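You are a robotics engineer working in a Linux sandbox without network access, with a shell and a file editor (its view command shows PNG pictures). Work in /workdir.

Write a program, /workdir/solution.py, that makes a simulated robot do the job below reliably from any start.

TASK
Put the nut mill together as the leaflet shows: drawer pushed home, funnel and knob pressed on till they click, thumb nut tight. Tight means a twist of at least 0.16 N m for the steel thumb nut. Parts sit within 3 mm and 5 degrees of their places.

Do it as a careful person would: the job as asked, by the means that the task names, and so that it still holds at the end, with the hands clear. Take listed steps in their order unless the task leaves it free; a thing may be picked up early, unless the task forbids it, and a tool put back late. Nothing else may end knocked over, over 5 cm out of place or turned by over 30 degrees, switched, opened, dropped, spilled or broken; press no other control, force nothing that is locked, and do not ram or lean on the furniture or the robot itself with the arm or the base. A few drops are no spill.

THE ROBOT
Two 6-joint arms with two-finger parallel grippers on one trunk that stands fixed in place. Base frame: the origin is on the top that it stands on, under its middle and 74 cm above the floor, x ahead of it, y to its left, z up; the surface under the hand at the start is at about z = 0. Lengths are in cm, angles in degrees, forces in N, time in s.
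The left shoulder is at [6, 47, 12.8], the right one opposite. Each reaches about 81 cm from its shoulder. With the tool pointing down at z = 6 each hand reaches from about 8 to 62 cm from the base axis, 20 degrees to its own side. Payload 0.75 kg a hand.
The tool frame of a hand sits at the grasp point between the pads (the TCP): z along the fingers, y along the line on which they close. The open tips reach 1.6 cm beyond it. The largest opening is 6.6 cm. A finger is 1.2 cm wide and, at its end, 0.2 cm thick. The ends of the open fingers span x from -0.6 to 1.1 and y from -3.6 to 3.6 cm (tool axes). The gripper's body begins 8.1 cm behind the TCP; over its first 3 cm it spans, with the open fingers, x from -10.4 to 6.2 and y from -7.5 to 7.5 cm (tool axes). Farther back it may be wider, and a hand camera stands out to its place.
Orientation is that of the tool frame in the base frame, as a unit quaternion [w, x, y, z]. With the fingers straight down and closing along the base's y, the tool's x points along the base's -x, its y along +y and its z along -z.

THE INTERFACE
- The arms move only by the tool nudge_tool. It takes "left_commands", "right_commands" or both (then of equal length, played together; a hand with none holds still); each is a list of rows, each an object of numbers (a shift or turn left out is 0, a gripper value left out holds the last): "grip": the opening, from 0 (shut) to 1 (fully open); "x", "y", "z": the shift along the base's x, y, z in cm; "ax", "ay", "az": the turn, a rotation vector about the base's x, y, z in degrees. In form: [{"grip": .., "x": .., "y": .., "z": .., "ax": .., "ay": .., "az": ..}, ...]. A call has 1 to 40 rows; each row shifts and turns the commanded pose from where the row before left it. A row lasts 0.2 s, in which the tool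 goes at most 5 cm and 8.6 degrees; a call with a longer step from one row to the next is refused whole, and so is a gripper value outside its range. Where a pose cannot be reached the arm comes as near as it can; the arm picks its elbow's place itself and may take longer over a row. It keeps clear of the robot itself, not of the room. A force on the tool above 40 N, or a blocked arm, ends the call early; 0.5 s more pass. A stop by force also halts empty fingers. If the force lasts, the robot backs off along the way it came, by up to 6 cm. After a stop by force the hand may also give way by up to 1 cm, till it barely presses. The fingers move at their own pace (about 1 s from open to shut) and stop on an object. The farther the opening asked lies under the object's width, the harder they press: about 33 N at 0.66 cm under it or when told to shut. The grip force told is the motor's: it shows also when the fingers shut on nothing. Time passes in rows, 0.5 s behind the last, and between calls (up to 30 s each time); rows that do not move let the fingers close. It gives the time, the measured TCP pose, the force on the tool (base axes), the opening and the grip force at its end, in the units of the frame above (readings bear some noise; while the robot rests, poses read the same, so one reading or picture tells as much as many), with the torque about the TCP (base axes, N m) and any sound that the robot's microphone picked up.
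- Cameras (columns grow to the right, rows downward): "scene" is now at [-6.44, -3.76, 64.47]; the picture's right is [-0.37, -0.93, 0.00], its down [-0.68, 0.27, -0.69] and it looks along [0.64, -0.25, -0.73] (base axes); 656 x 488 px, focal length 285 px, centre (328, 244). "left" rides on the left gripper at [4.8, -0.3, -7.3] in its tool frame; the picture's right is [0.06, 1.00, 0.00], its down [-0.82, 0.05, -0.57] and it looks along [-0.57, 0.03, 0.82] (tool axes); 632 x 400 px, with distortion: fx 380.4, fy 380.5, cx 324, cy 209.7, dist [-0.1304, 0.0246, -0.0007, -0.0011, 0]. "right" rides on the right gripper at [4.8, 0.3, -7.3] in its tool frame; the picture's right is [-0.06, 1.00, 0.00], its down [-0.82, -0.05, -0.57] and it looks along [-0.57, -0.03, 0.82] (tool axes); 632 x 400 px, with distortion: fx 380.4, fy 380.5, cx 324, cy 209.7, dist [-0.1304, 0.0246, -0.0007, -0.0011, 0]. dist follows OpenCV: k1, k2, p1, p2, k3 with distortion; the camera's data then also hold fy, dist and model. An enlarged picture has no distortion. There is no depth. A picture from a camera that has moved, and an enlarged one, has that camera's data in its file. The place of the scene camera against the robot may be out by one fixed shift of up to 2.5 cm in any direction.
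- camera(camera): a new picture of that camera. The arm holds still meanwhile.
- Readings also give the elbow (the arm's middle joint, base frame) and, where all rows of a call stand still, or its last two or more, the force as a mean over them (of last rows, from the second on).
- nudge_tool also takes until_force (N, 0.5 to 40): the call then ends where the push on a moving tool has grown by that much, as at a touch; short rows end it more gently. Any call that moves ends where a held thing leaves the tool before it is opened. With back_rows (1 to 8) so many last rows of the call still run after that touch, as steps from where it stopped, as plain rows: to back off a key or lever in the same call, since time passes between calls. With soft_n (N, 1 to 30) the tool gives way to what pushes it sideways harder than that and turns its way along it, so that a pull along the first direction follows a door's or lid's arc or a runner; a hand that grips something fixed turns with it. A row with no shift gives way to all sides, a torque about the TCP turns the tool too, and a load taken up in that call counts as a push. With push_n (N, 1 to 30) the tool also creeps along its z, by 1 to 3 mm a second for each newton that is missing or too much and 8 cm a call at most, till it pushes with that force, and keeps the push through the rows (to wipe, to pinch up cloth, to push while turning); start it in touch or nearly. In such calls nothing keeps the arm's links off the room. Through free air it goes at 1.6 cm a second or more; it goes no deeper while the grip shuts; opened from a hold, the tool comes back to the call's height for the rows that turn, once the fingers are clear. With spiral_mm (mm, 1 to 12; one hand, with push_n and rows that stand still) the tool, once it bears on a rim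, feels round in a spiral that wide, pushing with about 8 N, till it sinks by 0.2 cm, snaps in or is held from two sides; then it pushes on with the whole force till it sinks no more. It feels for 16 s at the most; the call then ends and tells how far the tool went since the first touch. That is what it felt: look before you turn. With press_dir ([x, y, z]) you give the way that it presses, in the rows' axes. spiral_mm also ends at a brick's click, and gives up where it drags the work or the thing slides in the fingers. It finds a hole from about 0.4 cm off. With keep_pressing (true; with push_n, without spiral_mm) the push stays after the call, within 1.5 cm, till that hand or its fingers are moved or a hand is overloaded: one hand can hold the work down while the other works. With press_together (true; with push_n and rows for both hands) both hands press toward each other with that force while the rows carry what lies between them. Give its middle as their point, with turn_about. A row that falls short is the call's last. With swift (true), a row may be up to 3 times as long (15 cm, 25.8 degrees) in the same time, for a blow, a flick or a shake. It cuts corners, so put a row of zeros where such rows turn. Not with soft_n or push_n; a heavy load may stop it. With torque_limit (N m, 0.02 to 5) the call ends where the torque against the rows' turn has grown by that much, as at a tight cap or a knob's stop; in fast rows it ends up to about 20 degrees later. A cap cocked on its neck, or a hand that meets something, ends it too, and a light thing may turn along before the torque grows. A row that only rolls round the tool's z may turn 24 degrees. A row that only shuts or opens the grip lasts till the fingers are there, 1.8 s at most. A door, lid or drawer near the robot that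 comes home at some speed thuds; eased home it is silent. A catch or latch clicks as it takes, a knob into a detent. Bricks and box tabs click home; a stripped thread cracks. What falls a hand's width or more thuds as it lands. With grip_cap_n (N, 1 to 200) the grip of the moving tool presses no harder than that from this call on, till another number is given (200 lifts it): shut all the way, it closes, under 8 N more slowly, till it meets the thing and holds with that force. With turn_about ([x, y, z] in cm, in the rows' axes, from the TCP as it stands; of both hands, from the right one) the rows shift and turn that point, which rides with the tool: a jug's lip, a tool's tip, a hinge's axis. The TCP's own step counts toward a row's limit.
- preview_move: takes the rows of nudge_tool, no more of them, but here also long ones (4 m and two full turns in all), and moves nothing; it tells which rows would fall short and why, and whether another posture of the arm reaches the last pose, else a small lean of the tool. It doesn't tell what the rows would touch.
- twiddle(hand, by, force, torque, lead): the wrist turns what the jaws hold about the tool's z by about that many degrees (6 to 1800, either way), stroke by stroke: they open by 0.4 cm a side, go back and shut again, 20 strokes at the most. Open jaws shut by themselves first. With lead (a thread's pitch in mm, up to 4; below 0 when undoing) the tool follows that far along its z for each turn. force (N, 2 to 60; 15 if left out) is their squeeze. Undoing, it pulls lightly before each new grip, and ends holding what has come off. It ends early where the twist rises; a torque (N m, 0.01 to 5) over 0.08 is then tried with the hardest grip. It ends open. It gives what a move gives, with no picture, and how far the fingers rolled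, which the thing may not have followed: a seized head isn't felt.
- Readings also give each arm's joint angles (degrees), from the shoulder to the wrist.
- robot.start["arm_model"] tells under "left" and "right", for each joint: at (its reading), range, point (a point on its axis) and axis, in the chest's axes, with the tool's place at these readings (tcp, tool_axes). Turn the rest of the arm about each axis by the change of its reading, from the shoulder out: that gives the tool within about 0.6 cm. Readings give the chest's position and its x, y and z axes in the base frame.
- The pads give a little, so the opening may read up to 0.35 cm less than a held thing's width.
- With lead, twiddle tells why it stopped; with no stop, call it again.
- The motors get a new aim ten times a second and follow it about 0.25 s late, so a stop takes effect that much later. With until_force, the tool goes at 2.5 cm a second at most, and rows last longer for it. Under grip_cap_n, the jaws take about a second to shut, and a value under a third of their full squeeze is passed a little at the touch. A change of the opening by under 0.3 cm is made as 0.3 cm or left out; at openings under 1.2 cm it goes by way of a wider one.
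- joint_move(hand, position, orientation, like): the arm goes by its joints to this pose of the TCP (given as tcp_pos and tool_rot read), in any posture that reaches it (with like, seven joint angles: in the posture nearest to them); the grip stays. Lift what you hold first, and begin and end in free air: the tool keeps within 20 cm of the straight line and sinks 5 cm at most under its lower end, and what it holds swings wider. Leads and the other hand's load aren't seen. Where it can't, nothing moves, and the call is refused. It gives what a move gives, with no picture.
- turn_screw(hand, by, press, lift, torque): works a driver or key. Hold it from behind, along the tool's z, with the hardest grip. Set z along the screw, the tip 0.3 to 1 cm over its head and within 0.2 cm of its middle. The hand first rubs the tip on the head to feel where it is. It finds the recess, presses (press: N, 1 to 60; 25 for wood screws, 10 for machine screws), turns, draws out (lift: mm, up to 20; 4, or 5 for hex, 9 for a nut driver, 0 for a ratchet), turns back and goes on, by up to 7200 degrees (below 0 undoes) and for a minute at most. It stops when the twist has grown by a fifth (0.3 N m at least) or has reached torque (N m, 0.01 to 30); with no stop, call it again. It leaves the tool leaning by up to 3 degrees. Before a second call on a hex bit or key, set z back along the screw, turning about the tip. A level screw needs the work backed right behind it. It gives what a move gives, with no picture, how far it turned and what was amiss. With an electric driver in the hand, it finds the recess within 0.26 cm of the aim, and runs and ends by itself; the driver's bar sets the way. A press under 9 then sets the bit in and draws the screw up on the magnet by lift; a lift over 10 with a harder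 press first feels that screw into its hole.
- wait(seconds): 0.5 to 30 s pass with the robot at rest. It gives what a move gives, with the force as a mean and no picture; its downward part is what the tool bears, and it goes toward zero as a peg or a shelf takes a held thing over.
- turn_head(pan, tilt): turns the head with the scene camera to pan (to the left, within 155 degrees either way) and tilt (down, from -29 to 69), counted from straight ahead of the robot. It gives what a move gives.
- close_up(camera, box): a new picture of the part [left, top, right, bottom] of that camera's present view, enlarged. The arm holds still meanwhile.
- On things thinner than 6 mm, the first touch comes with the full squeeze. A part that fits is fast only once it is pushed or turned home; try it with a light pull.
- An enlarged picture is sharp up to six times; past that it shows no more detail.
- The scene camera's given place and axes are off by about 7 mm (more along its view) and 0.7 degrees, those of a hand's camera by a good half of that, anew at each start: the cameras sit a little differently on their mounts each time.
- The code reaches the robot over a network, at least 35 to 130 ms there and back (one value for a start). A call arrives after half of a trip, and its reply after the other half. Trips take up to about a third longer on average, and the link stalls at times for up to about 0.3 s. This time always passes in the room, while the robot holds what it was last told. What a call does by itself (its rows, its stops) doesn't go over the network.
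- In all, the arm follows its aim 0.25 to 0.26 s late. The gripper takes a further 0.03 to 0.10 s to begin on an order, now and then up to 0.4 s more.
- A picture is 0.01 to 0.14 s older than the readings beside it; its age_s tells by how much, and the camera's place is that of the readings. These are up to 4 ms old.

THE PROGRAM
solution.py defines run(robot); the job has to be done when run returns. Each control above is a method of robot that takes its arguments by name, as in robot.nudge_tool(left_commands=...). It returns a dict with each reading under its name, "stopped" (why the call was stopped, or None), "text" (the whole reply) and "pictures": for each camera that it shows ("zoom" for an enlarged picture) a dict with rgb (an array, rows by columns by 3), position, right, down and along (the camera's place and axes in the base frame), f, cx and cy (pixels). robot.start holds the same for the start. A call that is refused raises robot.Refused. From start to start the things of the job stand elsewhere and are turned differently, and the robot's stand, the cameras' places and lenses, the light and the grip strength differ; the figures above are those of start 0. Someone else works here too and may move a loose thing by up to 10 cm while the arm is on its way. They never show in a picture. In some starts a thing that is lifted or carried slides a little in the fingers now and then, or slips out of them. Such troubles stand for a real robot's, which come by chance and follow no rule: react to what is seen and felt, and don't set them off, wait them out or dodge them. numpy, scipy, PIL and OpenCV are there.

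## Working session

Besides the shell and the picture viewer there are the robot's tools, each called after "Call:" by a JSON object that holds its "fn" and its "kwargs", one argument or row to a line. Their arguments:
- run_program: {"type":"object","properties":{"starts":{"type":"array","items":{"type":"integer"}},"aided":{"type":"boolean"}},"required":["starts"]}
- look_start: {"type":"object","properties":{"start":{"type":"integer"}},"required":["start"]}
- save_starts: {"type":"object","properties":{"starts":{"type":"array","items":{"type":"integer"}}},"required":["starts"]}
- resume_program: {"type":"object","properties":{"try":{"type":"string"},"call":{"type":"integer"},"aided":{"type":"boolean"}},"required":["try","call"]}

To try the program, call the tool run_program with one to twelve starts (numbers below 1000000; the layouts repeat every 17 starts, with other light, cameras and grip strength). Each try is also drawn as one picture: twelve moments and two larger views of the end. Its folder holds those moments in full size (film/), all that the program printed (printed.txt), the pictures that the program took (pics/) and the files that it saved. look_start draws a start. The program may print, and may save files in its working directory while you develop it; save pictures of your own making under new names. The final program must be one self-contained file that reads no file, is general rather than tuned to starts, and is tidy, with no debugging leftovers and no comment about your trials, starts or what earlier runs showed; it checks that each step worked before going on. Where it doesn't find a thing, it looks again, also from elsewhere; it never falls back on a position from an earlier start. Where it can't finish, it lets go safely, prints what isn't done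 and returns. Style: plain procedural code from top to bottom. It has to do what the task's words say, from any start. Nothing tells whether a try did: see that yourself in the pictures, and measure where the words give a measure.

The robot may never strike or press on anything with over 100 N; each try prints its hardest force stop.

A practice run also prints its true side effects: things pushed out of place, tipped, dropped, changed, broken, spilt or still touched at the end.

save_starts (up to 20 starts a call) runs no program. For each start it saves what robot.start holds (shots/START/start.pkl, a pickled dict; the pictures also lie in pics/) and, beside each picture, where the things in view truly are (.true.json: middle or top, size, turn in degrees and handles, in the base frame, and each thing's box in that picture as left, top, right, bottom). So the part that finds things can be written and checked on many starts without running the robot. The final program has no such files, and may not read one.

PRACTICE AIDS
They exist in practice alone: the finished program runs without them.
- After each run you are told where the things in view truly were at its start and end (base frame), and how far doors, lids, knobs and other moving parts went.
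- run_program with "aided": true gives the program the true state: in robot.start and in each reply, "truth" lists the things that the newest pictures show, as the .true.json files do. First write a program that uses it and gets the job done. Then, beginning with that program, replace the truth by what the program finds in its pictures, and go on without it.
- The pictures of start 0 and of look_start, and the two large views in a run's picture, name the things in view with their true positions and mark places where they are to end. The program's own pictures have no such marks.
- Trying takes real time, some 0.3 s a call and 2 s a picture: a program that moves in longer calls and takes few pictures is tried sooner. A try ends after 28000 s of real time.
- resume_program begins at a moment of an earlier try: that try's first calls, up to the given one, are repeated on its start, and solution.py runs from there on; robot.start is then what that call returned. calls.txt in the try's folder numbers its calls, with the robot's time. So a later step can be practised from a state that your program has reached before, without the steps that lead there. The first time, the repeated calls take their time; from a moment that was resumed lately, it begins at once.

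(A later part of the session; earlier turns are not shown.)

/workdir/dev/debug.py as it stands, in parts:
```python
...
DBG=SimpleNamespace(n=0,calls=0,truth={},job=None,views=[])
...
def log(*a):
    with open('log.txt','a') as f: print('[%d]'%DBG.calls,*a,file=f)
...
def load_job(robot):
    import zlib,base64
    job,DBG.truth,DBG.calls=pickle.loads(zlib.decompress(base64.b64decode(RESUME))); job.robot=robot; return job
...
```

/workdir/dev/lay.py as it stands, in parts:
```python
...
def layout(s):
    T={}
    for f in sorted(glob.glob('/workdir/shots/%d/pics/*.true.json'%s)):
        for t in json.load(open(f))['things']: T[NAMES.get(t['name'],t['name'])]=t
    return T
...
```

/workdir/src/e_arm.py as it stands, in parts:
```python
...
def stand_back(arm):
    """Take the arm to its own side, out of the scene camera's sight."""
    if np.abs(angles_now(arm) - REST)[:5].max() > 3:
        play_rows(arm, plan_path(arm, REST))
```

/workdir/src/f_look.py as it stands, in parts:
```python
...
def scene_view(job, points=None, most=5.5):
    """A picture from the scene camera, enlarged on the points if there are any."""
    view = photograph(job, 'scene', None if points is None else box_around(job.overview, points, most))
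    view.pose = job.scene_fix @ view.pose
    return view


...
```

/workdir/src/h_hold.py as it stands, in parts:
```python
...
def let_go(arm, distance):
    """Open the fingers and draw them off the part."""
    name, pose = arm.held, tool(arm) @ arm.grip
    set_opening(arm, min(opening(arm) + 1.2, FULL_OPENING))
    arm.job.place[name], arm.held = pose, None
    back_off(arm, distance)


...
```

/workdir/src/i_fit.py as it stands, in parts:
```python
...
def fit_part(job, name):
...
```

```bash
cd /workdir; cat src/i_fit.py; for f in debug hooks e7 t1 views; do echo "#### $f"; cat dev/$f.py; done; cat dev/mk.sh dev/res.sh dev/lg.sh dev/ov.py dev/lay.py
```

```text
# ---------------------------------------------------------------- fitting the parts

NUT_TWIST = 0.25
THREAD_PITCH = 0.125
SEARCH = [(0, 0), (0, 0)] + [(radius * np.cos(angle), radius * np.sin(angle))
                             for radius, count in ((0.1, 5), (0.2, 8)) for angle in np.arange(count) * 2 * np.pi / count]


def aim_at_seat(arm):
    """Bring the held part over its way in, look at both it and the mill, and choose the seat."""
    job, name = arm.job, arm.held
    seat = best_seat(arm, name, arm.grip, opening(arm))[1]
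    travel(arm, carrying(arm, way_in(name, seat)[0]))
    measure_grip(arm)
    view = hand_view(arm)
    view.blockers.append((SHAPES[name], view.tool @ arm.grip))
    follow_mill(job, view, seat[2, 3] + GATE[name])
    return min(turned_seats(job, name), key=lambda other: abs(wrap(heading(other) - heading(seat))))


def lead_on(arm):
    """Lead the held part down over the shaft, collar or pin, feeling about where it meets a rim."""
    name = arm.held
    seat = aim_at_seat(arm)
    gate = GATE[name]
    glide(arm, carrying(arm, shift(z=ENTRY[name] + 1.3) @ seat))
    advance(arm, carrying(arm, shift(z=gate + 1.2) @ seat), DOWN, 1.0)
    for x, y in SEARCH:
        line = shift(x, y) @ seat
        advance(arm, carrying(arm, shift(z=gate + 0.35) @ line), DOWN, 0.2)
        settle(arm, carrying(arm, shift(z=gate + 0.3) @ line), arm.grip[:3, 3], aside=0.07)
        advance(arm, carrying(arm, shift(z=gate - 0.55) @ line), DOWN, 0.2, loose=0.04)
        if (tool(arm) @ arm.grip)[2, 3] < seat[2, 3] + gate - 0.27:
            break
        glide(arm, carrying(arm, shift(z=gate + 1.0) @ seat), 0.5)
    else:
        raise Trouble(f'the {name} does not go on')
    advance(arm, carrying(arm, way_in(name, seat)[-1]), DOWN, 0.2 if name == 'nut' else 0.6, loose=0.12)
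    return seat


def push_pose(job, point, direction, width, yaws, tilts):
    """The best pose of the right hand that has its fingertips at a point and leans toward a direction."""
    arm, points = job.right, obstacles(job, without='drawer')
    poses = [shift(*point) @ turn(z=direction + yaw) @ turn(y=180 - tilt * np.cos(np.radians(yaw)))
             @ shift(-PAD_MIDDLE, 0, -TIP) for yaw in yaws for tilt in tilts]
    return min(poses, key=lambda pose: strain(arm, [pose @ shift(z=-1), pose @ shift(z=-HOVER)], width, points, 0.0))


def fit_drawer(arm):
    seat = aim_at_seat(arm)
    way, (_, level, inside) = seat[:3, 0], way_in('drawer', seat)
    back_end = moved(arm.grip, (10, 0, 1))
    glide(arm, carrying(arm, level @ shift(-0.6, 0, 0.3)))
    for aside in (0, 0.15, -0.15, 0.3, -0.3):
        glide(arm, carrying(arm, level @ shift(0, aside, 0)), step=0.4)
        settle(arm, carrying(arm, level @ shift(0.9, aside, 0)), back_end, aside=0.07, height=0.15)
        if advance(arm, carrying(arm, level @ shift(2.6, aside, 0)), way, 0.4, give=0.8):
            break
    else:
        raise Trouble('the drawer does not go into the mill')
    advance(arm, carrying(arm, inside), way, 0.6, loose=0.05)
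    let_go(arm, 4.5)


def push_drawer(arm):
    job, seat = arm.job, arm.job.mill @ SEATS['drawer']
    out, way = -moved(inverse(seat), job.place['drawer'][:3, 3])[0], seat[:3, 0]
    home = push_pose(job, moved(seat, (-1.1, 0, 2.2)), heading(seat), 3.0, (0, 180), (35,))
    travel(arm, shift(z=4) @ shift(*-(out + 1.5) * way) @ home)
    set_opening(arm, 3.0)
    glide(arm, shift(*-(out + 1.5) * way) @ home)
    settle(arm, shift(*-(out + 0.8) * way) @ home, aside=0.15)
    advance(arm, shift(*-0.8 * way) @ home, way, 0.6, loose=0.1)
    advance(arm, shift(*0.4 * way) @ home, way, 0.2, loose=0.15)
    job.place['drawer'] = seat
    glide(arm, shift(*-2.5 * way) @ tool(arm))
    back_off(arm, 5)


def press_on(job, name):
    """Press the funnel by its inner shoulder, or the knob by its top, till it clicks."""
    arm, seat = job.right, turned_seats(job, name)[0]
    height, width = (3.35, 5.3) if name == 'funnel' else (3.1, 0.6)
    pose = push_pose(job, moved(seat, (0, 0, height)), 0, width, range(0, 360, 15), (0,))
    travel(arm, shift(z=11 if name == 'funnel' else 4) @ pose)
    set_opening(arm, width)
    glide(arm, shift(z=2) @ pose)
    settle(arm, shift(z=1.4) @ pose, aside=0.1, height=0.2, tries=5)
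    clicks = job.clicks
    advance(arm, shift(z=-1) @ pose, DOWN, 0.3, loose=0.1)
    for _ in range(10):
        if job.clicks > clicks or not glide(arm, shift(z=tool(arm)[2, 3] - pose[2, 3] - 0.3) @ pose, may_stop=True):
            break
    glide(arm, shift(z=11 if name == 'funnel' else 4) @ pose)


def roll_wrist(arm, angle, step, **options):
    """Turn only the last joint, to this angle; False if the twist rose on the way."""
    start = angles_now(arm)
    rolls = np.linspace(start[5], angle, 2 + int(abs(angle - start[5]) / step))[1:]
    return play_rows(arm, [np.r_[start[:5], roll] for roll in rolls], may_stop=True, **options)


def regrip_nut(arm, height, roll, squeeze):
    """Open, wind the wrist back and take the nut anew, with the tool's axis on the shaft."""
    set_opening(arm, 4.0)
    roll_wrist(arm, roll, 22)
    goal = standing(*arm.job.mill[:2, 3], heading(tool(arm)), height + 0.3 + TIP) @ turn(x=180)
    settle(arm, goal, aside=0.09, tries=6)
    set_opening(arm, 0.0, grip_cap_n=squeeze)
    if not 2.5 < opening(arm) < 3.3:
        raise Trouble('the nut is not between the fingers')


def twist_till_tight(arm):
    """Turn on in small steps; True once the twist has reached its mark, False if the nut just runs."""
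    twists = [0.0]
    for _ in range(20):
        roll_wrist(arm, angles_now(arm)[5] + 1.5, 2)
        twists.append(arm.job.reply[arm.hand + '_moment'][2])
        if min(twists[-2:]) >= NUT_TWIST:
            return True
    return False


def tighten_nut(arm):
    """Run the nut down in long light strokes, then tighten it with the full grip."""
    seat_height = SEATS['nut'][2, 3]
    height = (tool(arm) @ arm.grip)[2, 3]
    set_opening(arm, 0.0, grip_cap_n=15)
    for _ in range(16):
        begin = angles_now(arm)[5]
        running = roll_wrist(arm, 150, 10, torque_limit=0.1)
        height = max(seat_height, height - THREAD_PITCH * (angles_now(arm)[5] - begin) / 360)
        if not running:
            regrip_nut(arm, height, -30, 200)
            if twist_till_tight(arm):
                return
        regrip_nut(arm, height, -150, 15)
    raise Trouble('the nut does not come tight')


def fit_part(job, name):
    arm = job.right
    for _ in range(6):
        grasp = fitting_grasp(job, name, job.place[name])
        if grasp is None:
            relay(job, name)
            continue
        stand_back(job.left)
        if take(arm, name, grasp):
            break
    if name == 'drawer':
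        fit_drawer(arm)
        push_drawer(arm)
    else:
        seat = lead_on(arm)
        if name == 'nut':
            tighten_nut(arm)
        let_go(arm, max(4.0, SHAFT_TOP + 2 - moved(tool(arm), (0, 0, TIP))[2]))
        job.place[name] = seat
        if name in ('funnel', 'knob'):
            press_on(job, name)
    job.fitted.append(name)
#### debug


# ======== development hooks (not part of the final program)
import pickle, time as _time
np.set_printoptions(precision=3, suppress=True, linewidth=220)
NAMES={'red mill body':'mill','wooden mill drawer':'drawer','toothed ring':'ring','brass bush':'bush','grinding cone':'cone','iron crank':'crank','black washer':'washer','cream feed funnel':'funnel','wooden crank knob':'knob','steel thumb nut':'nut'}
DBG=SimpleNamespace(n=0,calls=0,truth={},job=None,views=[])
def truth_pose(t):
    n=NAMES[t['name']]; z=t['foot_top_z'][0]
    if n=='mill': return standing(*t['centre'][:2],t['yaw']+90,z)@shift(3.9)
    if n=='drawer': return standing(*t['centre'][:2],t['yaw']+90,z)@shift(-3.6)
    return standing(*t['centre'][:2],t['yaw'],z)@shift(-4.05*(n=='crank'))
def note_truth(reply):
    for t in reply.get('truth') or []:
        if t['name'] in NAMES: DBG.truth[NAMES[t['name']]]=t
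def log(*a):
    with open('log.txt','a') as f: print('[%d]'%DBG.calls,*a,file=f)
_call=call
def call(job,control,**k):
    DBG.job=job; r=_call(job,control,**k); DBG.calls+=1; note_truth(r)
    with open('calls.pkl','ab') as f: pickle.dump((control,k,{a:b for a,b in r.items() if a not in ('pictures','truth')}),f)
    extra=[l for l in r['text'].split('\n') if l and not l.startswith(('time:','left_','right_','chest','head pan','right joints','left joints','stops so far'))]
    if (extra and control not in ('camera','close_up')) or r['stopped']: log(control,'TEXT',r['stopped'],extra)
    return r
_photograph=photograph
def photograph(job,camera,box=None):
    v=_photograph(job,camera,box); v.id=DBG.calls; v.camera=camera; v.given=v.pose.copy(); DBG.views.append(v); DBG.views[:]=DBG.views[-3:]
    return v
def overlay(view,items,tag):
    im=np.clip(255*(view.rgb/255)**.75,0,255).astype(np.uint8)
    for shape,pose in items:
        e=visible_edges(view,shape,pose,gap=4)
        if len(e.point)<1: continue
        find_edges(e,3); m,t=misfit(e,e.spots,1.0)
        for u,mm,tt in zip(e.spots,m,t):
            x,y=np.round(u).astype(int); im[y:y+2,x:x+2]=(0,255,0) if abs(mm)<1.5 and tt>.02 else (255,0,255)
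    DBG.n+=1; cv2.putText(im,'%d [%d] %s'%(DBG.n,view.id,tag),(3,16),0,.55,(255,255,0),1)
    cv2.imwrite('o%03d.jpg'%DBG.n,im[...,::-1]); return DBG.n
def save_view(view,**k):
    d={a:b for a,b in vars(view).items() if a not in ('soft','rgb','free')}; d['rgb']=view.rgb.astype(np.uint8); d['free']=view.free.astype(np.uint8)
    import zlib; open('v%04d.pkz'%view.id,'wb').write(zlib.compress(pickle.dumps({**k,'view':d}),1))
def run(robot):
    try: run2(robot)
    except Exception:
        import traceback; t=traceback.format_exc(); log(t); print(t[-300:])

def dump_job(job,tag):
    import copy,zlib,base64
    j=copy.copy(job); j.robot=None; j.reply={k:v for k,v in job.reply.items() if k not in ('pictures','truth')}
    strip=lambda v:SimpleNamespace(**{k:x for k,x in vars(v).items() if k not in ('rgb','soft','free')})
    j.overview=strip(job.overview)
    for h in ('left','right'):
        a=copy.copy(getattr(job,h)); a.job=j; a.lens=strip(a.lens); setattr(j,h,a)
    open('job_%s_%d.txt'%(tag,DBG.calls),'w').write(base64.b64encode(zlib.compress(pickle.dumps((j,DBG.truth,DBG.calls)))).decode())
def load_job(robot):
    import zlib,base64
    job,DBG.truth,DBG.calls=pickle.loads(zlib.decompress(base64.b64decode(RESUME))); job.robot=robot; return job
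RESUME=None
#### hooks
def wrap_fn(name,after=None,before=None):
    f=globals()[name]
    def g(*a,**k):
        if before: before(*a,**k)
        r=f(*a,**k)
        if after: after(r,*a,**k)
        return r
    globals()[name]=g
def rel(name):
    t=DBG.truth.get(name)
    if t is None: return None
    m=truth_pose(DBG.truth['mill']); return numbers(inverse(SEATS[name])@inverse(m)@truth_pose(t))[[0,1,2,5]],t['tilt']
def _near(f,view,name,pose,radius):
    log('fit_near',name,round(f.support,2),f.count,numbers(inverse(pose)@f.pose)[[0,1,2,5]],'o',overlay(view,[(SHAPES[name],f.pose)],name)); save_view(view,name=name,pose=pose,kind='near')
wrap_fn('fit_near',_near)
def _grip0(arm): DBG.grip=arm.grip
def _grip(f,arm):
    v=DBG.views[-1]; P=shift(PAD_MIDDLE,0,TIP-.5)
    log('grip',arm.held,'w',opening(arm),round(f.support,2),f.count,numbers(inverse(P)@inverse(v.tool)@f.pose@inverse(DBG.grip)@P),'o',overlay(v,[(SHAPES[arm.held],f.pose)],'grip '+arm.held)); save_view(v,name=arm.held,grip=DBG.grip,kind='grip',w=opening(arm))
wrap_fn('measure_grip',_grip,_grip0)
def f2(v): return ' '.join('%.2f'%x for x in v)
def _glide(r,arm,goal,*a,**k):
    if DBG.verbose: log('  g',f2(moved(tool(arm),(0,0,TIP))-moved(goal,(0,0,TIP))),'z %.2f'%moved(tool(arm),(0,0,TIP))[2],'F',' '.join('%.0f'%x for x in force(arm)),'w',opening(arm))
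def _adv(r,arm,goal,way,step,**k): log(' advance',r,DBG.calls-DBG.a0,f2((tool(arm)-goal)[:3,3]),'F',f2(force(arm)),'part z %.2f'%(tool(arm)@arm.grip)[2,3] if arm.held else '')
def _adv0(*a,**k): DBG.a0=DBG.calls
wrap_fn('advance',_adv,_adv0)
def _fm0(job,view,h): DBG.m0=job.mill
def _fm(f,job,view,h): log('mill',view.camera,round(f.support,2),f.count,f2(numbers(inverse(DBG.m0)@job.mill)[[0,1,5]]),'o',overlay(view,[(MILL,f.pose)],'mill'))
wrap_fn('follow_mill',_fm,_fm0)
DBG.verbose=False
wrap_fn('glide',_glide)
def _s0(*a,**k): DBG.s0=DBG.calls
def _settle(r,arm,goal,point=(0,0,TIP),**k): log(' settle',r,DBG.calls-DBG.s0,moved(tool(arm),point)-moved(goal,point))
wrap_fn('settle',_settle,_s0)
def _v(x):
    def f(*a,**k): DBG.verbose=x
    return f
for n in ('lead_on','press_on'):
    if n in globals(): wrap_fn(n,_v(False),_v(True))
wrap_fn('take',None,lambda arm,name,g:log('take',arm.hand,name,'cost',g.cost,angles_for(arm,arm.job.place[name]@g.pose)))
wrap_fn('plan_relay',lambda r,job,name:log('relay',name,r[0].hand,r[2][:2,3],heading(r[2])))
def _rw(r,arm,angle,step,**k):
    if step!=22: log(' roll',r,round(angles_now(arm)[5]),arm.job.reply['right_moment'][2],f2(moved(inverse(arm.job.mill),tool(arm)[:3,3])),'F',f2(force(arm)),opening(arm))
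wrap_fn('roll_wrist',_rw)
#### e7
def from_truth(job):
    fix=job.mill@inverse(truth_pose(DBG.truth['mill']))
    for n in SHAPES:
        if n in DBG.truth: job.place[n]=fix@truth_pose(DBG.truth[n])
    foot=min([t['centre'][0]-9.65 for t in job.robot.start['truth'] if t['name']=='leaflet']+[51.9])
    job.clutter=np.array([(foot+s*.73,y,s) for s in np.arange(0,26,1.5) for y in np.arange(-42,6,1.5)]+[(6+10*np.cos(a),sy+10*np.sin(a),z) for a in np.arange(0,6.28,.15) for sy in (-47,47) for z in (2,7,12)]+[(29.5+4.7*np.cos(a),23+4.7*np.sin(a),2) for a in np.arange(0,6.28,.2)])
def run2(robot):
    t0=_time.time()
    if RESUME: job=load_job(robot); right=job.right
    else:
        job=SimpleNamespace(robot=robot,reply=robot.start,place={},fitted=[],clutter=np.zeros((0,3)),clicks=0,scene_fix=np.eye(4),mill=shift(200))
        note_truth(robot.start)
        job.left,job.right=left,right=make_arm(job,'left'),make_arm(job,'right')
        for arm in (left,right):
            play_rows(arm,joint_line(arm,angles_now(arm),raised(arm,angles_now(arm),29))); stand_back(arm)
        find_mill(job); from_truth(job); job.place={}
        calibrate_arm(right,9); log('cal',right.unknowns)
        stand_back(right); align_scene_camera(job); from_truth(job)
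    for name in SEATS:
        if name in job.fitted: continue
        dump_job(job,name)
        log('=====',name,'t',job.reply['time'],round(_time.time()-t0))
        fit_part(job,name); stand_back(right)
        follow_mill(job,scene_view(job,padded(moved(job.mill,MILL_POINTS),1)),7)
        v=scene_view(job,padded(moved(job.place[name],POINTS[name]),2)); v.blockers=things_in_sight(job,without=name)
        f=fit_shape([v],SHAPES[name],job.place[name],[.1,.1,.3,1,1,3]); save_view(v,name=name,pose=job.place[name],kind='seat')
        log('SEAT',name,rel(name),'fit',round(f.support,2),numbers(inverse(job.place[name])@f.pose),'o',overlay(v,[(SHAPES[name],f.pose)],name),'mill',DBG.truth['mill']['centre'],DBG.truth['mill']['yaw'],DBG.truth[name]['foot_top_z'])
#### t1
exec(open('/workdir/dev/views.py').read())
ims=[]
for n in (249,251,283,285):
    v,d=load_view('/workdir/runs/018_start0/v%04d.pkz'%n); pads=v.tool@PADS; exp=v.tool@d.grip; t0=time.time()
    sl=[.5,.15,.5,5,6,8 if d.name=='cone' else 3]
    fs=[]
    for st in [np.zeros(6)]+[s*k*np.eye(6)[i] for i,k in ((0,.4),(2,.4),(3,5),(4,6)) for s in (1,-1)]:
        f=fit_shape([v],SHAPES[d.name],exp,sl,(20,14,10,6,4,3),about=pads,first=pads@motion(st)@inverse(pads)@exp); fs.append(f)
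    f=max(fs,key=lambda f:f.support); print(d.name,np.array([f.support for f in fs]),numbers(inverse(pads)@f.pose@inverse(exp)@pads),time.time()-t0)
    ims.append(over(v,[(SHAPES[d.name],f.pose)]))
montage(ims,2,1)
#### views
exec(open('/workdir/dev/load.py').read())
import zlib
np.set_printoptions(precision=2, suppress=True, linewidth=220)
def load_view(f):
    d=pickle.loads(zlib.decompress(open(f,'rb').read())); v=SimpleNamespace(**d.pop('view'))
    v.rgb=v.rgb.astype(np.float32); v.free=v.free.astype(np.float32); v.soft=cv2.GaussianBlur(v.rgb,(0,0),1.0); return v,SimpleNamespace(**d)
def over(view,items,tag=''):
    im=np.clip(255*(view.rgb/255)**.75,0,255).astype(np.uint8)
    for shape,pose in items:
        e=visible_edges(view,shape,pose,gap=4)
        if len(e.point)<1: continue
        find_edges(e,3); m,t=misfit(e,e.spots,1.0)
        for u,mm,tt in zip(e.spots,m,t):
            x,y=np.round(u).astype(int); im[y:y+2,x:x+2]=(0,255,0) if abs(mm)<1.5 and tt>.02 else (255,0,255)
    cv2.putText(im,tag,(3,16),0,.55,(255,255,0),1); return im[...,::-1].copy()
def montage(ims,cols,sc,out='/workdir/pics/a.png'):
    ims=[cv2.resize(i,None,fx=sc,fy=sc,interpolation=cv2.INTER_AREA) for i in ims]
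    w=max(i.shape[1] for i in ims); h=max(i.shape[0] for i in ims)
    W=np.zeros((h*((len(ims)+cols-1)//cols),w*cols,3),np.uint8)
    for k,i in enumerate(ims): W[k//cols*h:k//cols*h+i.shape[0],k%cols*w:k%cols*w+i.shape[1]]=i
    cv2.imwrite(out,W)
#!/bin/bash
cd /workdir; cat src/*.py > solution.py; for f in "$@"; do cat dev/$f.py >> solution.py; done; python3 -m py_compile solution.py && wc -l solution.py
#!/bin/bash
# usage: res.sh RUN tag  -> appends the saved job to solution.py and prints the call number
f=$(ls /workdir/runs/$1*/job_$2_*.txt | head -1); echo "RESUME='$(cat $f)'" >> /workdir/solution.py; echo $f
#!/bin/bash
cat /workdir/runs/$1*/log.txt | cut -c1-220 | sed 's/  */ /g' | grep -v "\] g "
import sys,cv2,numpy as np,glob
# usage: ov.py rundir cols scale ids...   (o-number overlays, or pNNN for pics/NNN_*.png, fN for film)
d,cols,sc=glob.glob('/workdir/runs/'+sys.argv[1]+'*')[0],int(sys.argv[2]),float(sys.argv[3]); ims=[]
for a in sys.argv[4:]:
    if '-' in a: ids=range(int(a.split('-')[0]),int(a.split('-')[1])+1)
    else: ids=[a]
    for i in ids:
        f=d+'/o%03d.jpg'%int(i) if str(i)[0].isdigit() else glob.glob(d+'/pics/%03d_*.png'%int(i[1:]))[0] if i[0]=='p' else sorted(glob.glob(d+'/film/*'))[int(i[1:])]
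        im=cv2.imread(f)
        if im is not None: ims.append(cv2.resize(im,None,fx=sc,fy=sc,interpolation=cv2.INTER_AREA if sc<1 else cv2.INTER_CUBIC))
w=max(i.shape[1] for i in ims); h=max(i.shape[0] for i in ims)
W=np.zeros((h*((len(ims)+cols-1)//cols),w*cols,3),np.uint8)
for k,i in enumerate(ims): W[k//cols*h:k//cols*h+i.shape[0],k%cols*w:k%cols*w+i.shape[1]]=i
cv2.imwrite('/workdir/pics/a.png',W)
import json,glob,numpy as np,cv2,pickle
NAMES={'red mill body':'body','wooden mill drawer':'drawer','toothed ring':'ring','brass bush':'bush','grinding cone':'cone','iron crank':'crank','black washer':'washer','cream feed funnel':'funnel','wooden crank knob':'knob','steel thumb nut':'nut'}
def layout(s):
    T={}
    for f in sorted(glob.glob('/workdir/shots/%d/pics/*.true.json'%s)):
        for t in json.load(open(f))['things']: T[NAMES.get(t['name'],t['name'])]=t
    return T
if __name__=='__main__':
    ims=[]
    for s in range(17):
        T=layout(s); k=4.2
        im=np.full((int(75*k),int(112*k),3),255,np.uint8)
        P=lambda x,y:(int((50-y)*k),int((68-x)*k))
        for sy in (47,-47):
            cv2.circle(im,P(6,sy),int(58*k),(200,200,255),1); cv2.circle(im,P(6,sy),int(9*k),(100,100,100),1)
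        for n,t in T.items():
            c=np.array(t['centre'][:2]); a=np.radians(t['yaw']); u=np.array([np.cos(a),np.sin(a)]); v=np.array([-u[1],u[0]]); sx,sy=np.array(t['size'][:2])/2
            pts=np.array([P(*(c+i*sx*u+j*sy*v)) for i,j in ((1,1),(1,-1),(-1,-1),(-1,1))])
            col=(0,0,0) if n in NAMES.values() else (0,160,0)
            cv2.polylines(im,[pts],True,col,1)
            if n in NAMES.values(): cv2.putText(im,n[:3] if n!='body' else '',P(*(c+[-3,3])),0,.38,(0,0,255),1)
            if n=='crank': cv2.circle(im,P(*(c-4.05*u)),3,(255,0,0),-1)
            if n=='drawer': cv2.circle(im,P(*(c-6*v)),3,(255,0,0),-1)
        cv2.putText(im,str(s),(3,15),0,.6,(0,0,0),2); cv2.rectangle(im,(0,0),im.shape[1::-1],(0,0,0))
        ims.append(im); print(s,[n for n in NAMES.values() if n not in T])
    ims.append(ims[0]*0)
    cv2.imwrite('/workdir/pics/a.png',np.vstack([np.hstack(ims[i:i+3]) for i in (0,3,6)]))
    cv2.imwrite('/workdir/pics/b.png',np.vstack([np.hstack(ims[i:i+3]) for i in (9,12,15)]))
```

```bash
cd /workdir; python3 dev/lay.py >/dev/null; cat dev/load.py; python3 - <<'E'
exec(open('dev/lay.py').read().split("if __name__")[0])
T=layout(0)
for n,t in T.items(): print(n,t['centre'],t['size'],t['yaw'],t['foot_top_z'])
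E
```

```text
import glob,pickle,time,sys,json
for f in sorted(glob.glob('/workdir/src/*.py')): exec(compile(open(f).read(),f,'exec'))
exec(open('/workdir/dev/vis.py').read().split('\n',2)[2])
body [33.6, -17.5, 9.2] [15.0, 21.8, 18.5] -94.0 [0.0, 18.5]
drawer [28.9, 3.1, 2.3] [10.8, 12.9, 4.5] -100.0 [0.0, 4.5]
ring [47.5, 10.5, 1.5] [6.5, 5.5, 3.0] -2.0 [0.0, 3.0]
bush [32.3, 13.6, 0.5] [1.6, 1.6, 1.0] -131.0 [0.0, 1.0]
cone [37.2, 14.9, 4.3] [3.3, 3.1, 8.6] -84.0 [0.0, 8.7]
crank [25.3, -36.6, 1.1] [11.1, 3.0, 2.2] -56.0 [0.0, 2.2]
washer [43.5, -4.6, 0.4] [2.6, 2.6, 0.8] -29.0 [0.0, 0.8]
funnel [40.2, -34.2, 3.2] [11.6, 11.3, 6.4] 100.0 [0.0, 6.4]
knob [39.2, -48.7, 1.6] [2.7, 2.7, 3.2] 163.0 [0.0, 3.2]
nut [19.1, -26.2, 0.8] [3.0, 3.0, 1.6] -89.0 [0.0, 1.6]
green hopper lid [29.5, 23.0, 1.6] [9.4, 9.4, 3.2] 90.0 [0.0, 3.2]
leaflet [61.5, -15.9, 13.3] [42.0, 19.3, 26.5] -89.0 [0.0, 26.5]
hopper [44.5, 33.0, 3.9] [9.0, 8.8, 7.8] 90.0 [0.0, 7.8]
green portion slide [29.5, 35.3, 1.6] [13.9, 7.8, 3.2] 0.0 [0.0, 3.2]
steel spout [38.7, 42.7, 2.0] [4.1, 4.1, 4.0] 90.0 [0.0, 4.0]
long sleeve [46.0, 46.5, 5.6] [2.0, 2.0, 9.5] 90.0 [0.8, 10.3]
```

View /workdir/pics/a.png

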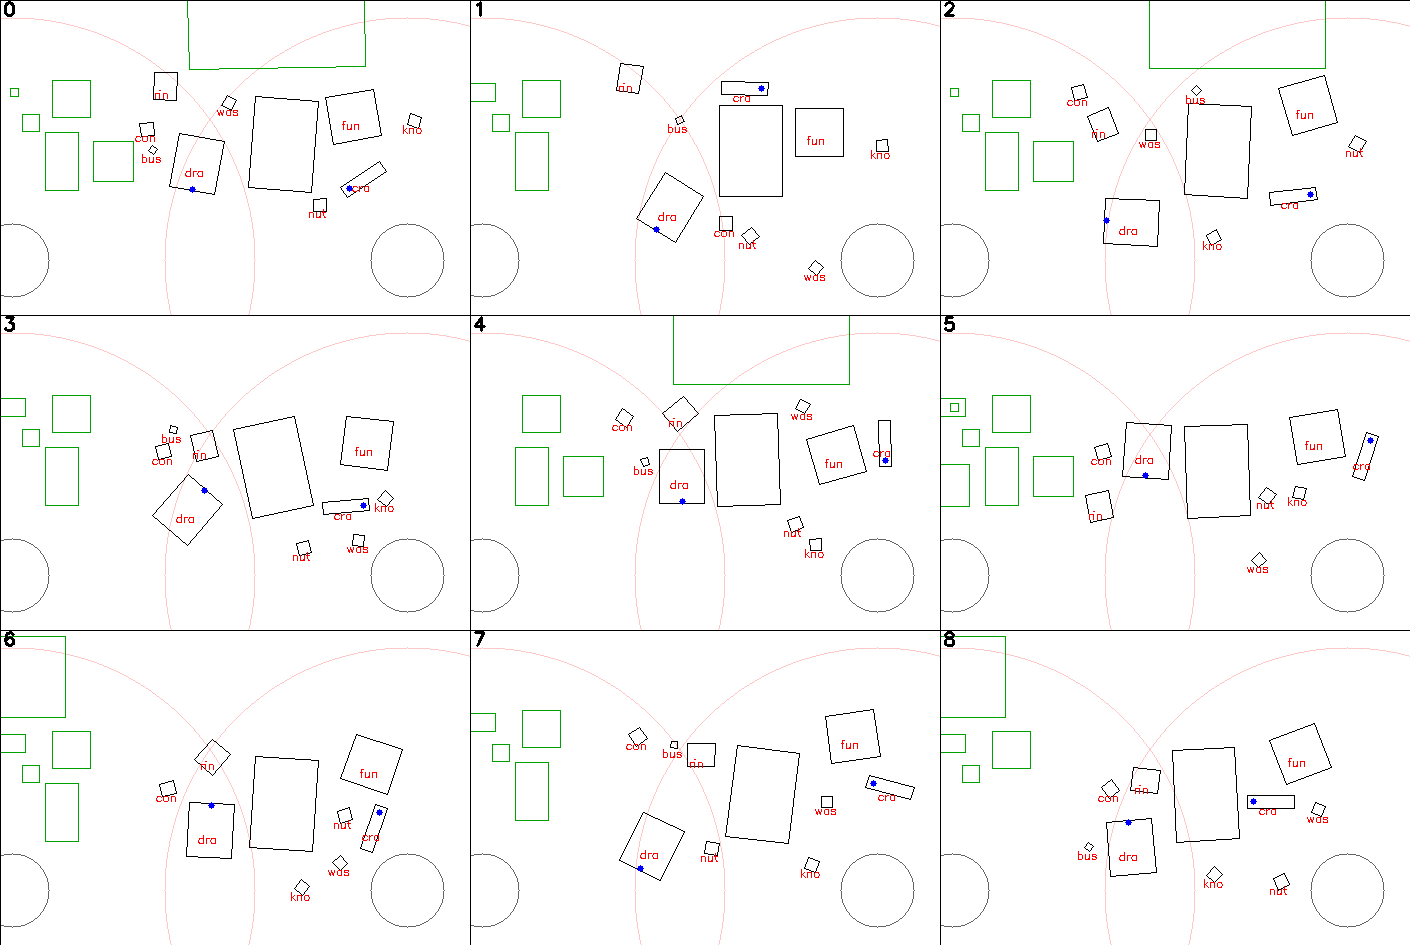

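View /workdir/pics/b.png

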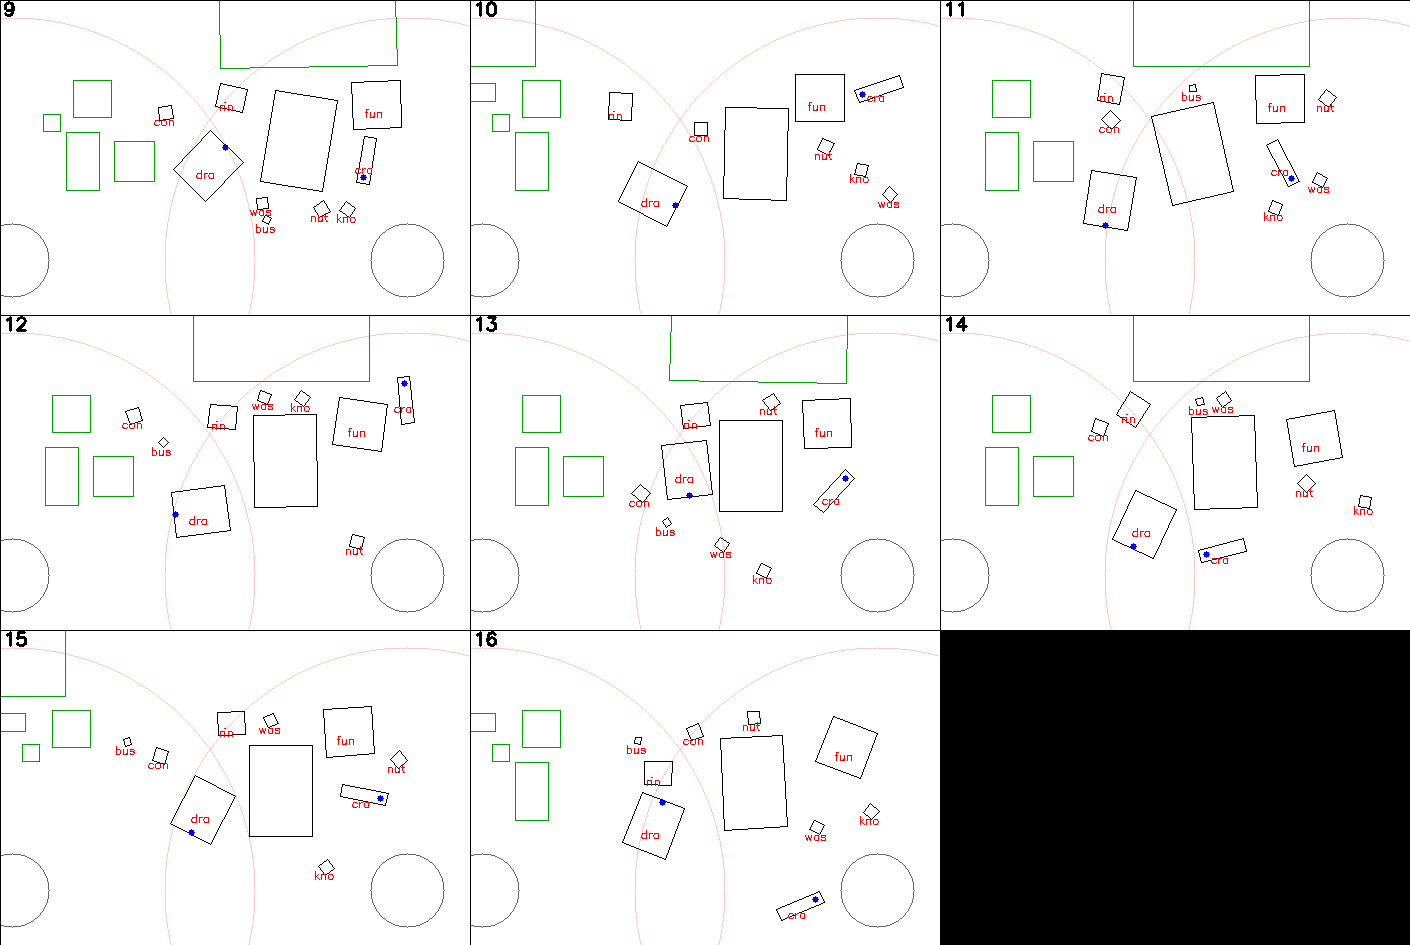

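```bash
cd /workdir; for r in 018 019 020 021; do echo "== $r"; dev/lg.sh $r | grep SEAT | cut -c1-260; done; ls runs/021_start0 | grep -v '^[ov][0-9]' | head -30; cat runs/021_start0/printed.txt | head
```

```text
== 018
[92] SEAT drawer (array([-0.134, -0.167, 0.04 , 0. ]), 0) fit 0.91 [-0.081 -0.101 -0.014 0.154 1.029 -0.115] o 6 mill [33.6, -17.5, 9.2] -94.0 [1.4, 5.9]
[168] SEAT bush (array([ 0.011, -0.027, 0. , 108. ]), 0) fit 0.94 [ 0.006 -0.001 -0.054 0.055 0.018 0. ] o 15 mill [33.6, -17.5, 9.2] -94.0 [6.7, 7.7]
[221] SEAT ring (array([ -0.127, -0.018, 0.03 , -180. ]), 0) fit 0.83 [ 0.051 0.033 -0.045 -0.431 0.169 1.102] o 24 mill [33.6, -17.5, 9.2] -94.0 [7.5, 10.5]
[272] SEAT cone (array([ 0.011, -0.027, 0.3 , 1. ]), 0) fit 0.92 [0.044 0.063 0.259 0.155 0.088 0.047] o 33 mill [33.6, -17.5, 9.2] -94.0 [7.7, 16.4]
[328] SEAT funnel (array([ 0.011, -0.027, 0.03 , 95. ]), 0) fit 0.85 [ 0.012 0.032 0.032 0.007 -0.031 -0.003] o 39 mill [33.6, -17.5, 9.2] -94.0 [7.5, 13.9]
[362] SEAT crank (array([ 0.081, 0.098, -0.34 , -0. ]), 4) fit 0.71 [ 0.021 0.049 0.294 0.038 2.177 -1.009] o 45 mill [33.6, -17.5, 9.2] -94.0 [14.3, 17.3]
[392] SEAT washer (array([-0.081, -0.134, 0.25 , 1. ]), 3) fit 0.87 [ 0.005 -0.057 0.281 0.548 -0.173 0.015] o 51 mill [33.6, -17.5, 9.2] -94.0 [16.3, 17.3]
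[426] SEAT nut (array([ 0.011, -0.027, 1.05 , 18. ]), 0) fit 0.44 [-0.011 -0.001 -0.037 0.033 -0.331 0.001] o 57 mill [33.6, -17.5, 9.2] -94.0 [17.9, 19.5]
[484] SEAT knob (array([ 0.141, 1.117, -0.43 , -80. ]), 5) fit 0.38 [-0.005 0.015 0.154 -0.041 -0.031 -0. ] o 63 mill [33.6, -17.5, 9.2] -94.0 [15.2, 18.5]
== 019
== 020
== 021
[494] SEAT nut (array([ 0.004, 0.073, 0.03 , -83. ]), 0) fit 0.82 [ 0.014 -0.016 0.063 0.918 -0.024 0. ] o 6 mill [33.6, -17.6, 9.2] -94.0 [17.2, 18.8]
[549] SEAT knob (array([ -22.515, 11.161, -16.43 , -163. ]), 90) fit 0.28 [-0.021 -0.024 -0.015 0.11 -0.068 -0. ] o 12 mill [33.6, -17.6, 9.2] -94.0 [-0.5, 3.3]
calls.pkl
calls.txt
film
film.png
job_knob_494.txt
job_nut_392.txt
log.txt
pics
printed.txt
solution.py
```

```bash
cd /workdir; cat runs/021_start0/job_knob_494.txt | python3 -c "
import sys,pickle,zlib,base64
j,T,c=pickle.loads(zlib.decompress(base64.b64decode(sys.stdin.read())))
for n,t in T.items(): print(n,{k:v for k,v in t.items() if k not in ('box','name')})
"; python3 dev/ov.py 021 2 1 6 12 f12 f13 2>&1 | tail -1; ls runs/021_start0/film
```

```text
mill {'centre': [33.6, -17.6, 9.2], 'size': [15.0, 21.8, 18.5], 'yaw': -94.0, 'tilt': 0, 'foot_top_z': [0.0, 18.5]}
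drawer {'centre': [35.5, -17.8, 3.7], 'size': [10.8, 12.9, 4.5], 'yaw': -94.0, 'tilt': 0, 'foot_top_z': [1.4, 5.9]}
ring {'centre': [37.5, -17.8, 9.0], 'size': [6.5, 5.5, 3.0], 'yaw': -94.0, 'tilt': 0, 'foot_top_z': [7.5, 10.5]}
bush {'centre': [37.4, -17.8, 7.2], 'size': [1.6, 1.6, 1.0], 'yaw': 105.0, 'tilt': 1, 'foot_top_z': [6.7, 7.7]}
cone {'centre': [37.5, -17.8, 12.0], 'size': [3.3, 3.1, 8.6], 'yaw': -2.0, 'tilt': 1, 'foot_top_z': [7.7, 16.4]}
crank {'centre': [37.4, -21.9, 15.8], 'size': [11.1, 3.0, 2.2], 'yaw': -93.0, 'tilt': 4, 'foot_top_z': [14.3, 17.3]}
washer {'centre': [37.6, -17.8, 16.8], 'size': [2.6, 2.6, 0.8], 'yaw': -4.0, 'tilt': 3, 'foot_top_z': [16.3, 17.2]}
funnel {'centre': [37.5, -17.8, 10.7], 'size': [11.6, 11.3, 6.4], 'yaw': 91.0, 'tilt': 0, 'foot_top_z': [7.5, 13.9]}
knob {'centre': [39.2, -48.7, 1.6], 'size': [2.7, 2.7, 3.2], 'yaw': 163.0, 'tilt': 0, 'foot_top_z': [0.0, 3.2]}
nut {'centre': [37.5, -17.8, 18.0], 'size': [3.0, 3.0, 1.6], 'yaw': -87.0, 'tilt': 0, 'foot_top_z': [17.2, 18.8]}
IndexError: list index out of range
00_0s.png
01_26s.png
02_79s.png
03_104s.png
04_154s.png
05_193s.png
06_270s.png
07_335s.png
08_473s.png
09_585s.png
10_762s.png
11_818s.png
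```

View /workdir/runs/018_start0/film.png

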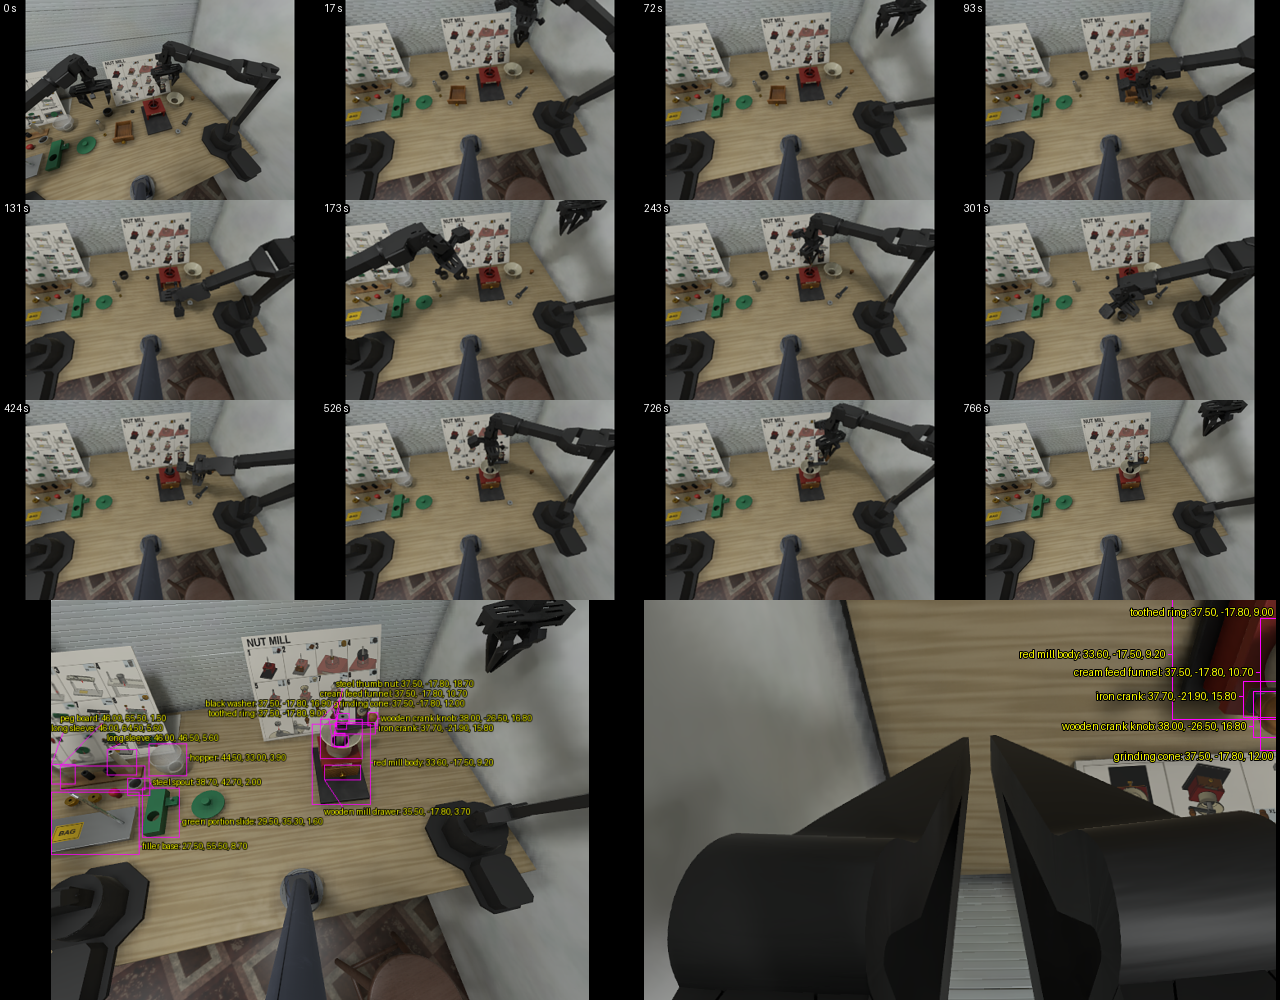

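```bash
cd /workdir; dev/lg.sh 021 | sed -n 1,70p | grep -n "roll\|SEAT" | tail -32; python3 -c "
import json;d=json.load(open('shots/0/pics/000_scene.true.json'));print([k for k in d]); print({k:v for k,v in d.items() if k!='things'}); print(d['things'][0])"
```

```text
14:[421] roll True 150 0.05 0.01 0.10 19.61 F -3.20 -3.30 -5.40 2.86
16:[427] roll True 149 0.1 0.07 -0.01 19.70 F 3.70 2.30 4.50 2.86
18:[434] roll True 149 0.1 0.03 0.11 19.66 F 10.90 10.30 3.20 2.86
20:[442] roll True 149 0.09 0.02 0.08 19.56 F 8.20 8.60 1.60 2.86
22:[452] roll True 149 0.06 0.01 0.01 19.49 F 6.80 6.50 9.50 2.86
24:[459] roll True 149 0.08 0.04 0.10 19.29 F 10.80 10.70 4.00 2.86
26:[469] roll True 149 0.07 0.05 0.05 19.30 F 10.30 7.00 1.10 2.86
29:[478] roll False 51 -0.15 -0.14 0.07 19.18 F -5.20 -4.20 0.70 2.86
31:[487] roll True -31 0.22 -0.02 -0.03 18.97 F 0.20 0.10 -0.30 2.88
32:[488] roll True -29 0.29 -0.02 -0.03 18.97 F 1.30 0.60 0.70 2.88
33:[489] roll True -28 0.29 -0.02 -0.03 18.97 F 1.90 0.60 0.30 2.88
35:[494] SEAT nut (array([ 0.004, 0.073, 0.03 , -83. ]), 0) fit 0.82 [ 0.014 -0.016 0.063 0.918 -0.024 0. ] o 6 mill [33.6, -17.6, 9.2] -94.0 [17.2, 18.8]
53:[549] SEAT knob (array([ -22.515, 11.161, -16.43 , -163. ]), 90) fit 0.28 [-0.021 -0.024 -0.015 0.11 -0.068 -0. ] o 12 mill [33.6, -17.6, 9.2] -94.0 [-0.5, 3.3]
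['time_s', 'things']
{'time_s': 0.0}
{'name': 'red mill body', 'centre': [33.6, -17.5, 9.2], 'size': [15.0, 21.8, 18.5], 'yaw': -94.0, 'tilt': 0, 'foot_top_z': [0.0, 18.5], 'box': [281, 226, 358, 330]}
```

```bash
cd /workdir; cat > dev/e10.py <<'E'
def run2(robot):
    job=load_job(robot); right=job.right
    try: fit_part(job,'nut')
    except Trouble as t:
        log('TROUBLE',t); let_go(right,4)
    stand_back(right); scene_view(job); log(DBG.truth['nut'])
E
dev/mk.sh debug hooks e10; dev/res.sh 018 drawer
```

```text
1496 solution.py
/workdir/runs/018_start0/job_drawer_32.txt
```

Call:
{"fn": "resume_program", "kwargs": {
  "try": "runs/018_start0",
  "call": 32,
  "aided": true
}}

```text
start 0: the program ran to its end; ended at 246 s after 91 calls; force stops 0; side effects: none; picture: runs/022_start0/film.png
truly, at the start (base frame, cm): red mill body middle [33.6, -17.5, 9.2], turned -94.0 degrees; wooden mill drawer middle [28.9, 3.1, 2.3], turned -100.0 degrees; toothed ring middle [47.5, 10.5, 1.5], turned -2.0 degrees; brass bush middle [32.3, 13.6, 0.5], turned -131.0 degrees; grinding cone middle [37.2, 14.9, 4.3], turned -84.0 degrees; iron crank middle [25.3, -36.6, 1.1], turned -56.0 degrees; black washer middle [43.5, -4.6, 0.4], turned -29.0 degrees; cream feed funnel middle [40.2, -34.2, 3.2], turned 100.0 degrees; wooden crank knob middle [39.2, -48.7, 1.6], turned 163.0 degrees; steel thumb nut middle [19.1, -26.2, 0.8], turned -89.0 degrees; green hopper lid middle [29.5, 23.0, 1.6], turned 90.0 degrees; leaflet middle [61.5, -15.9, 13.3], turned -89.0 degrees; hopper middle [44.5, 33.0, 3.9], turned 90.0 degrees; green portion slide middle [29.5, 35.3, 1.6], turned 0.0 degrees; steel spout middle [38.7, 42.7, 2.0], turned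 90.0 degrees; long sleeve middle [46.0, 46.5, 5.6], turned 90.0 degrees
truly, at the end (base frame, cm): red mill body middle [33.7, -17.8, 9.2], turned -96.0 degrees; wooden mill drawer middle [28.9, 3.1, 2.3], turned -100.0 degrees; toothed ring middle [47.5, 10.5, 1.5], turned -2.0 degrees; brass bush middle [32.3, 13.6, 0.5], turned -131.0 degrees; grinding cone middle [37.2, 14.9, 4.3], turned -84.0 degrees; iron crank middle [25.3, -36.6, 1.1], turned -56.0 degrees; black washer middle [43.5, -4.6, 0.4], turned -29.0 degrees; cream feed funnel middle [40.2, -34.2, 3.2], turned 100.0 degrees; wooden crank knob middle [39.2, -48.7, 1.6], turned 163.0 degrees; steel thumb nut middle [37.6, -18.2, 18.0], turned -94.0 degrees; long sleeve middle [46.0, 46.5, 5.6], turned 90.0 degrees; steel spout middle [38.7, 42.7, 2.0], turned 90.0 degrees; filler base middle [27.5, 55.5, 8.7], turned -90.0 degrees; green portion slide middle [29.5, 35.3, 1.6], turned 0.0 degrees; hopper middle [44.5, 33.0, 3.9], turned 90.0 degrees; long sleeve middle [46.0, 64.5, 5.6], turned 90.0 degrees
```

```bash
cd /workdir; dev/lg.sh 022 | grep "roll\|TROUB\|foot_top" | cut -c1-200; dev/lg.sh 021 | grep "roll" | head -3
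```

```text
[58] roll True 149 0.08 0.05 0.07 19.50 F 5.70 5.30 8.30 2.93
[68] roll True 149 0.07 0.11 0.19 19.85 F 12.40 9.80 3.40 2.86
[74] roll True 149 0.1 0.17 -0.40 19.64 F 8.20 4.60 2.30 2.86
[81] roll True 149 0.08 0.24 -0.26 19.64 F 1.50 0.30 4.50 2.86
[87] roll True 149 0.08 0.26 -0.10 19.65 F 13.20 9.30 3.10 2.86
[93] roll True 149 0.05 0.23 -0.25 19.36 F 11.40 7.90 1.90 2.86
[102] roll True 149 0.05 0.23 -0.24 19.19 F 8.40 4.60 0.90 2.86
[108] roll False 118 -0.08 0.18 -0.29 18.93 F -2.30 -1.40 -0.40 2.86
[116] roll True -29 0.19 0.21 -0.20 18.94 F 10.60 6.90 0.80 2.86
[117] roll True -28 0.23 0.21 -0.20 18.94 F 6.60 3.60 -1.10 2.86
[118] roll True -26 0.3 0.21 -0.20 18.93 F 9.60 6.80 0.70 2.86
[119] roll True -25 0.28 0.21 -0.20 18.94 F 5.60 3.10 0.20 2.86
[123] {'name': 'steel thumb nut', 'centre': [37.6, -18.2, 18.0], 'size': [3.0, 3.0, 1.6], 'yaw': -94.0, 'tilt': 0, 'foot_top_z': [17.2, 18.8]}
[421] roll True 150 0.05 0.01 0.10 19.61 F -3.20 -3.30 -5.40 2.86
[427] roll True 149 0.1 0.07 -0.01 19.70 F 3.70 2.30 4.50 2.86
[434] roll True 149 0.1 0.03 0.11 19.66 F 10.90 10.30 3.20 2.86
```

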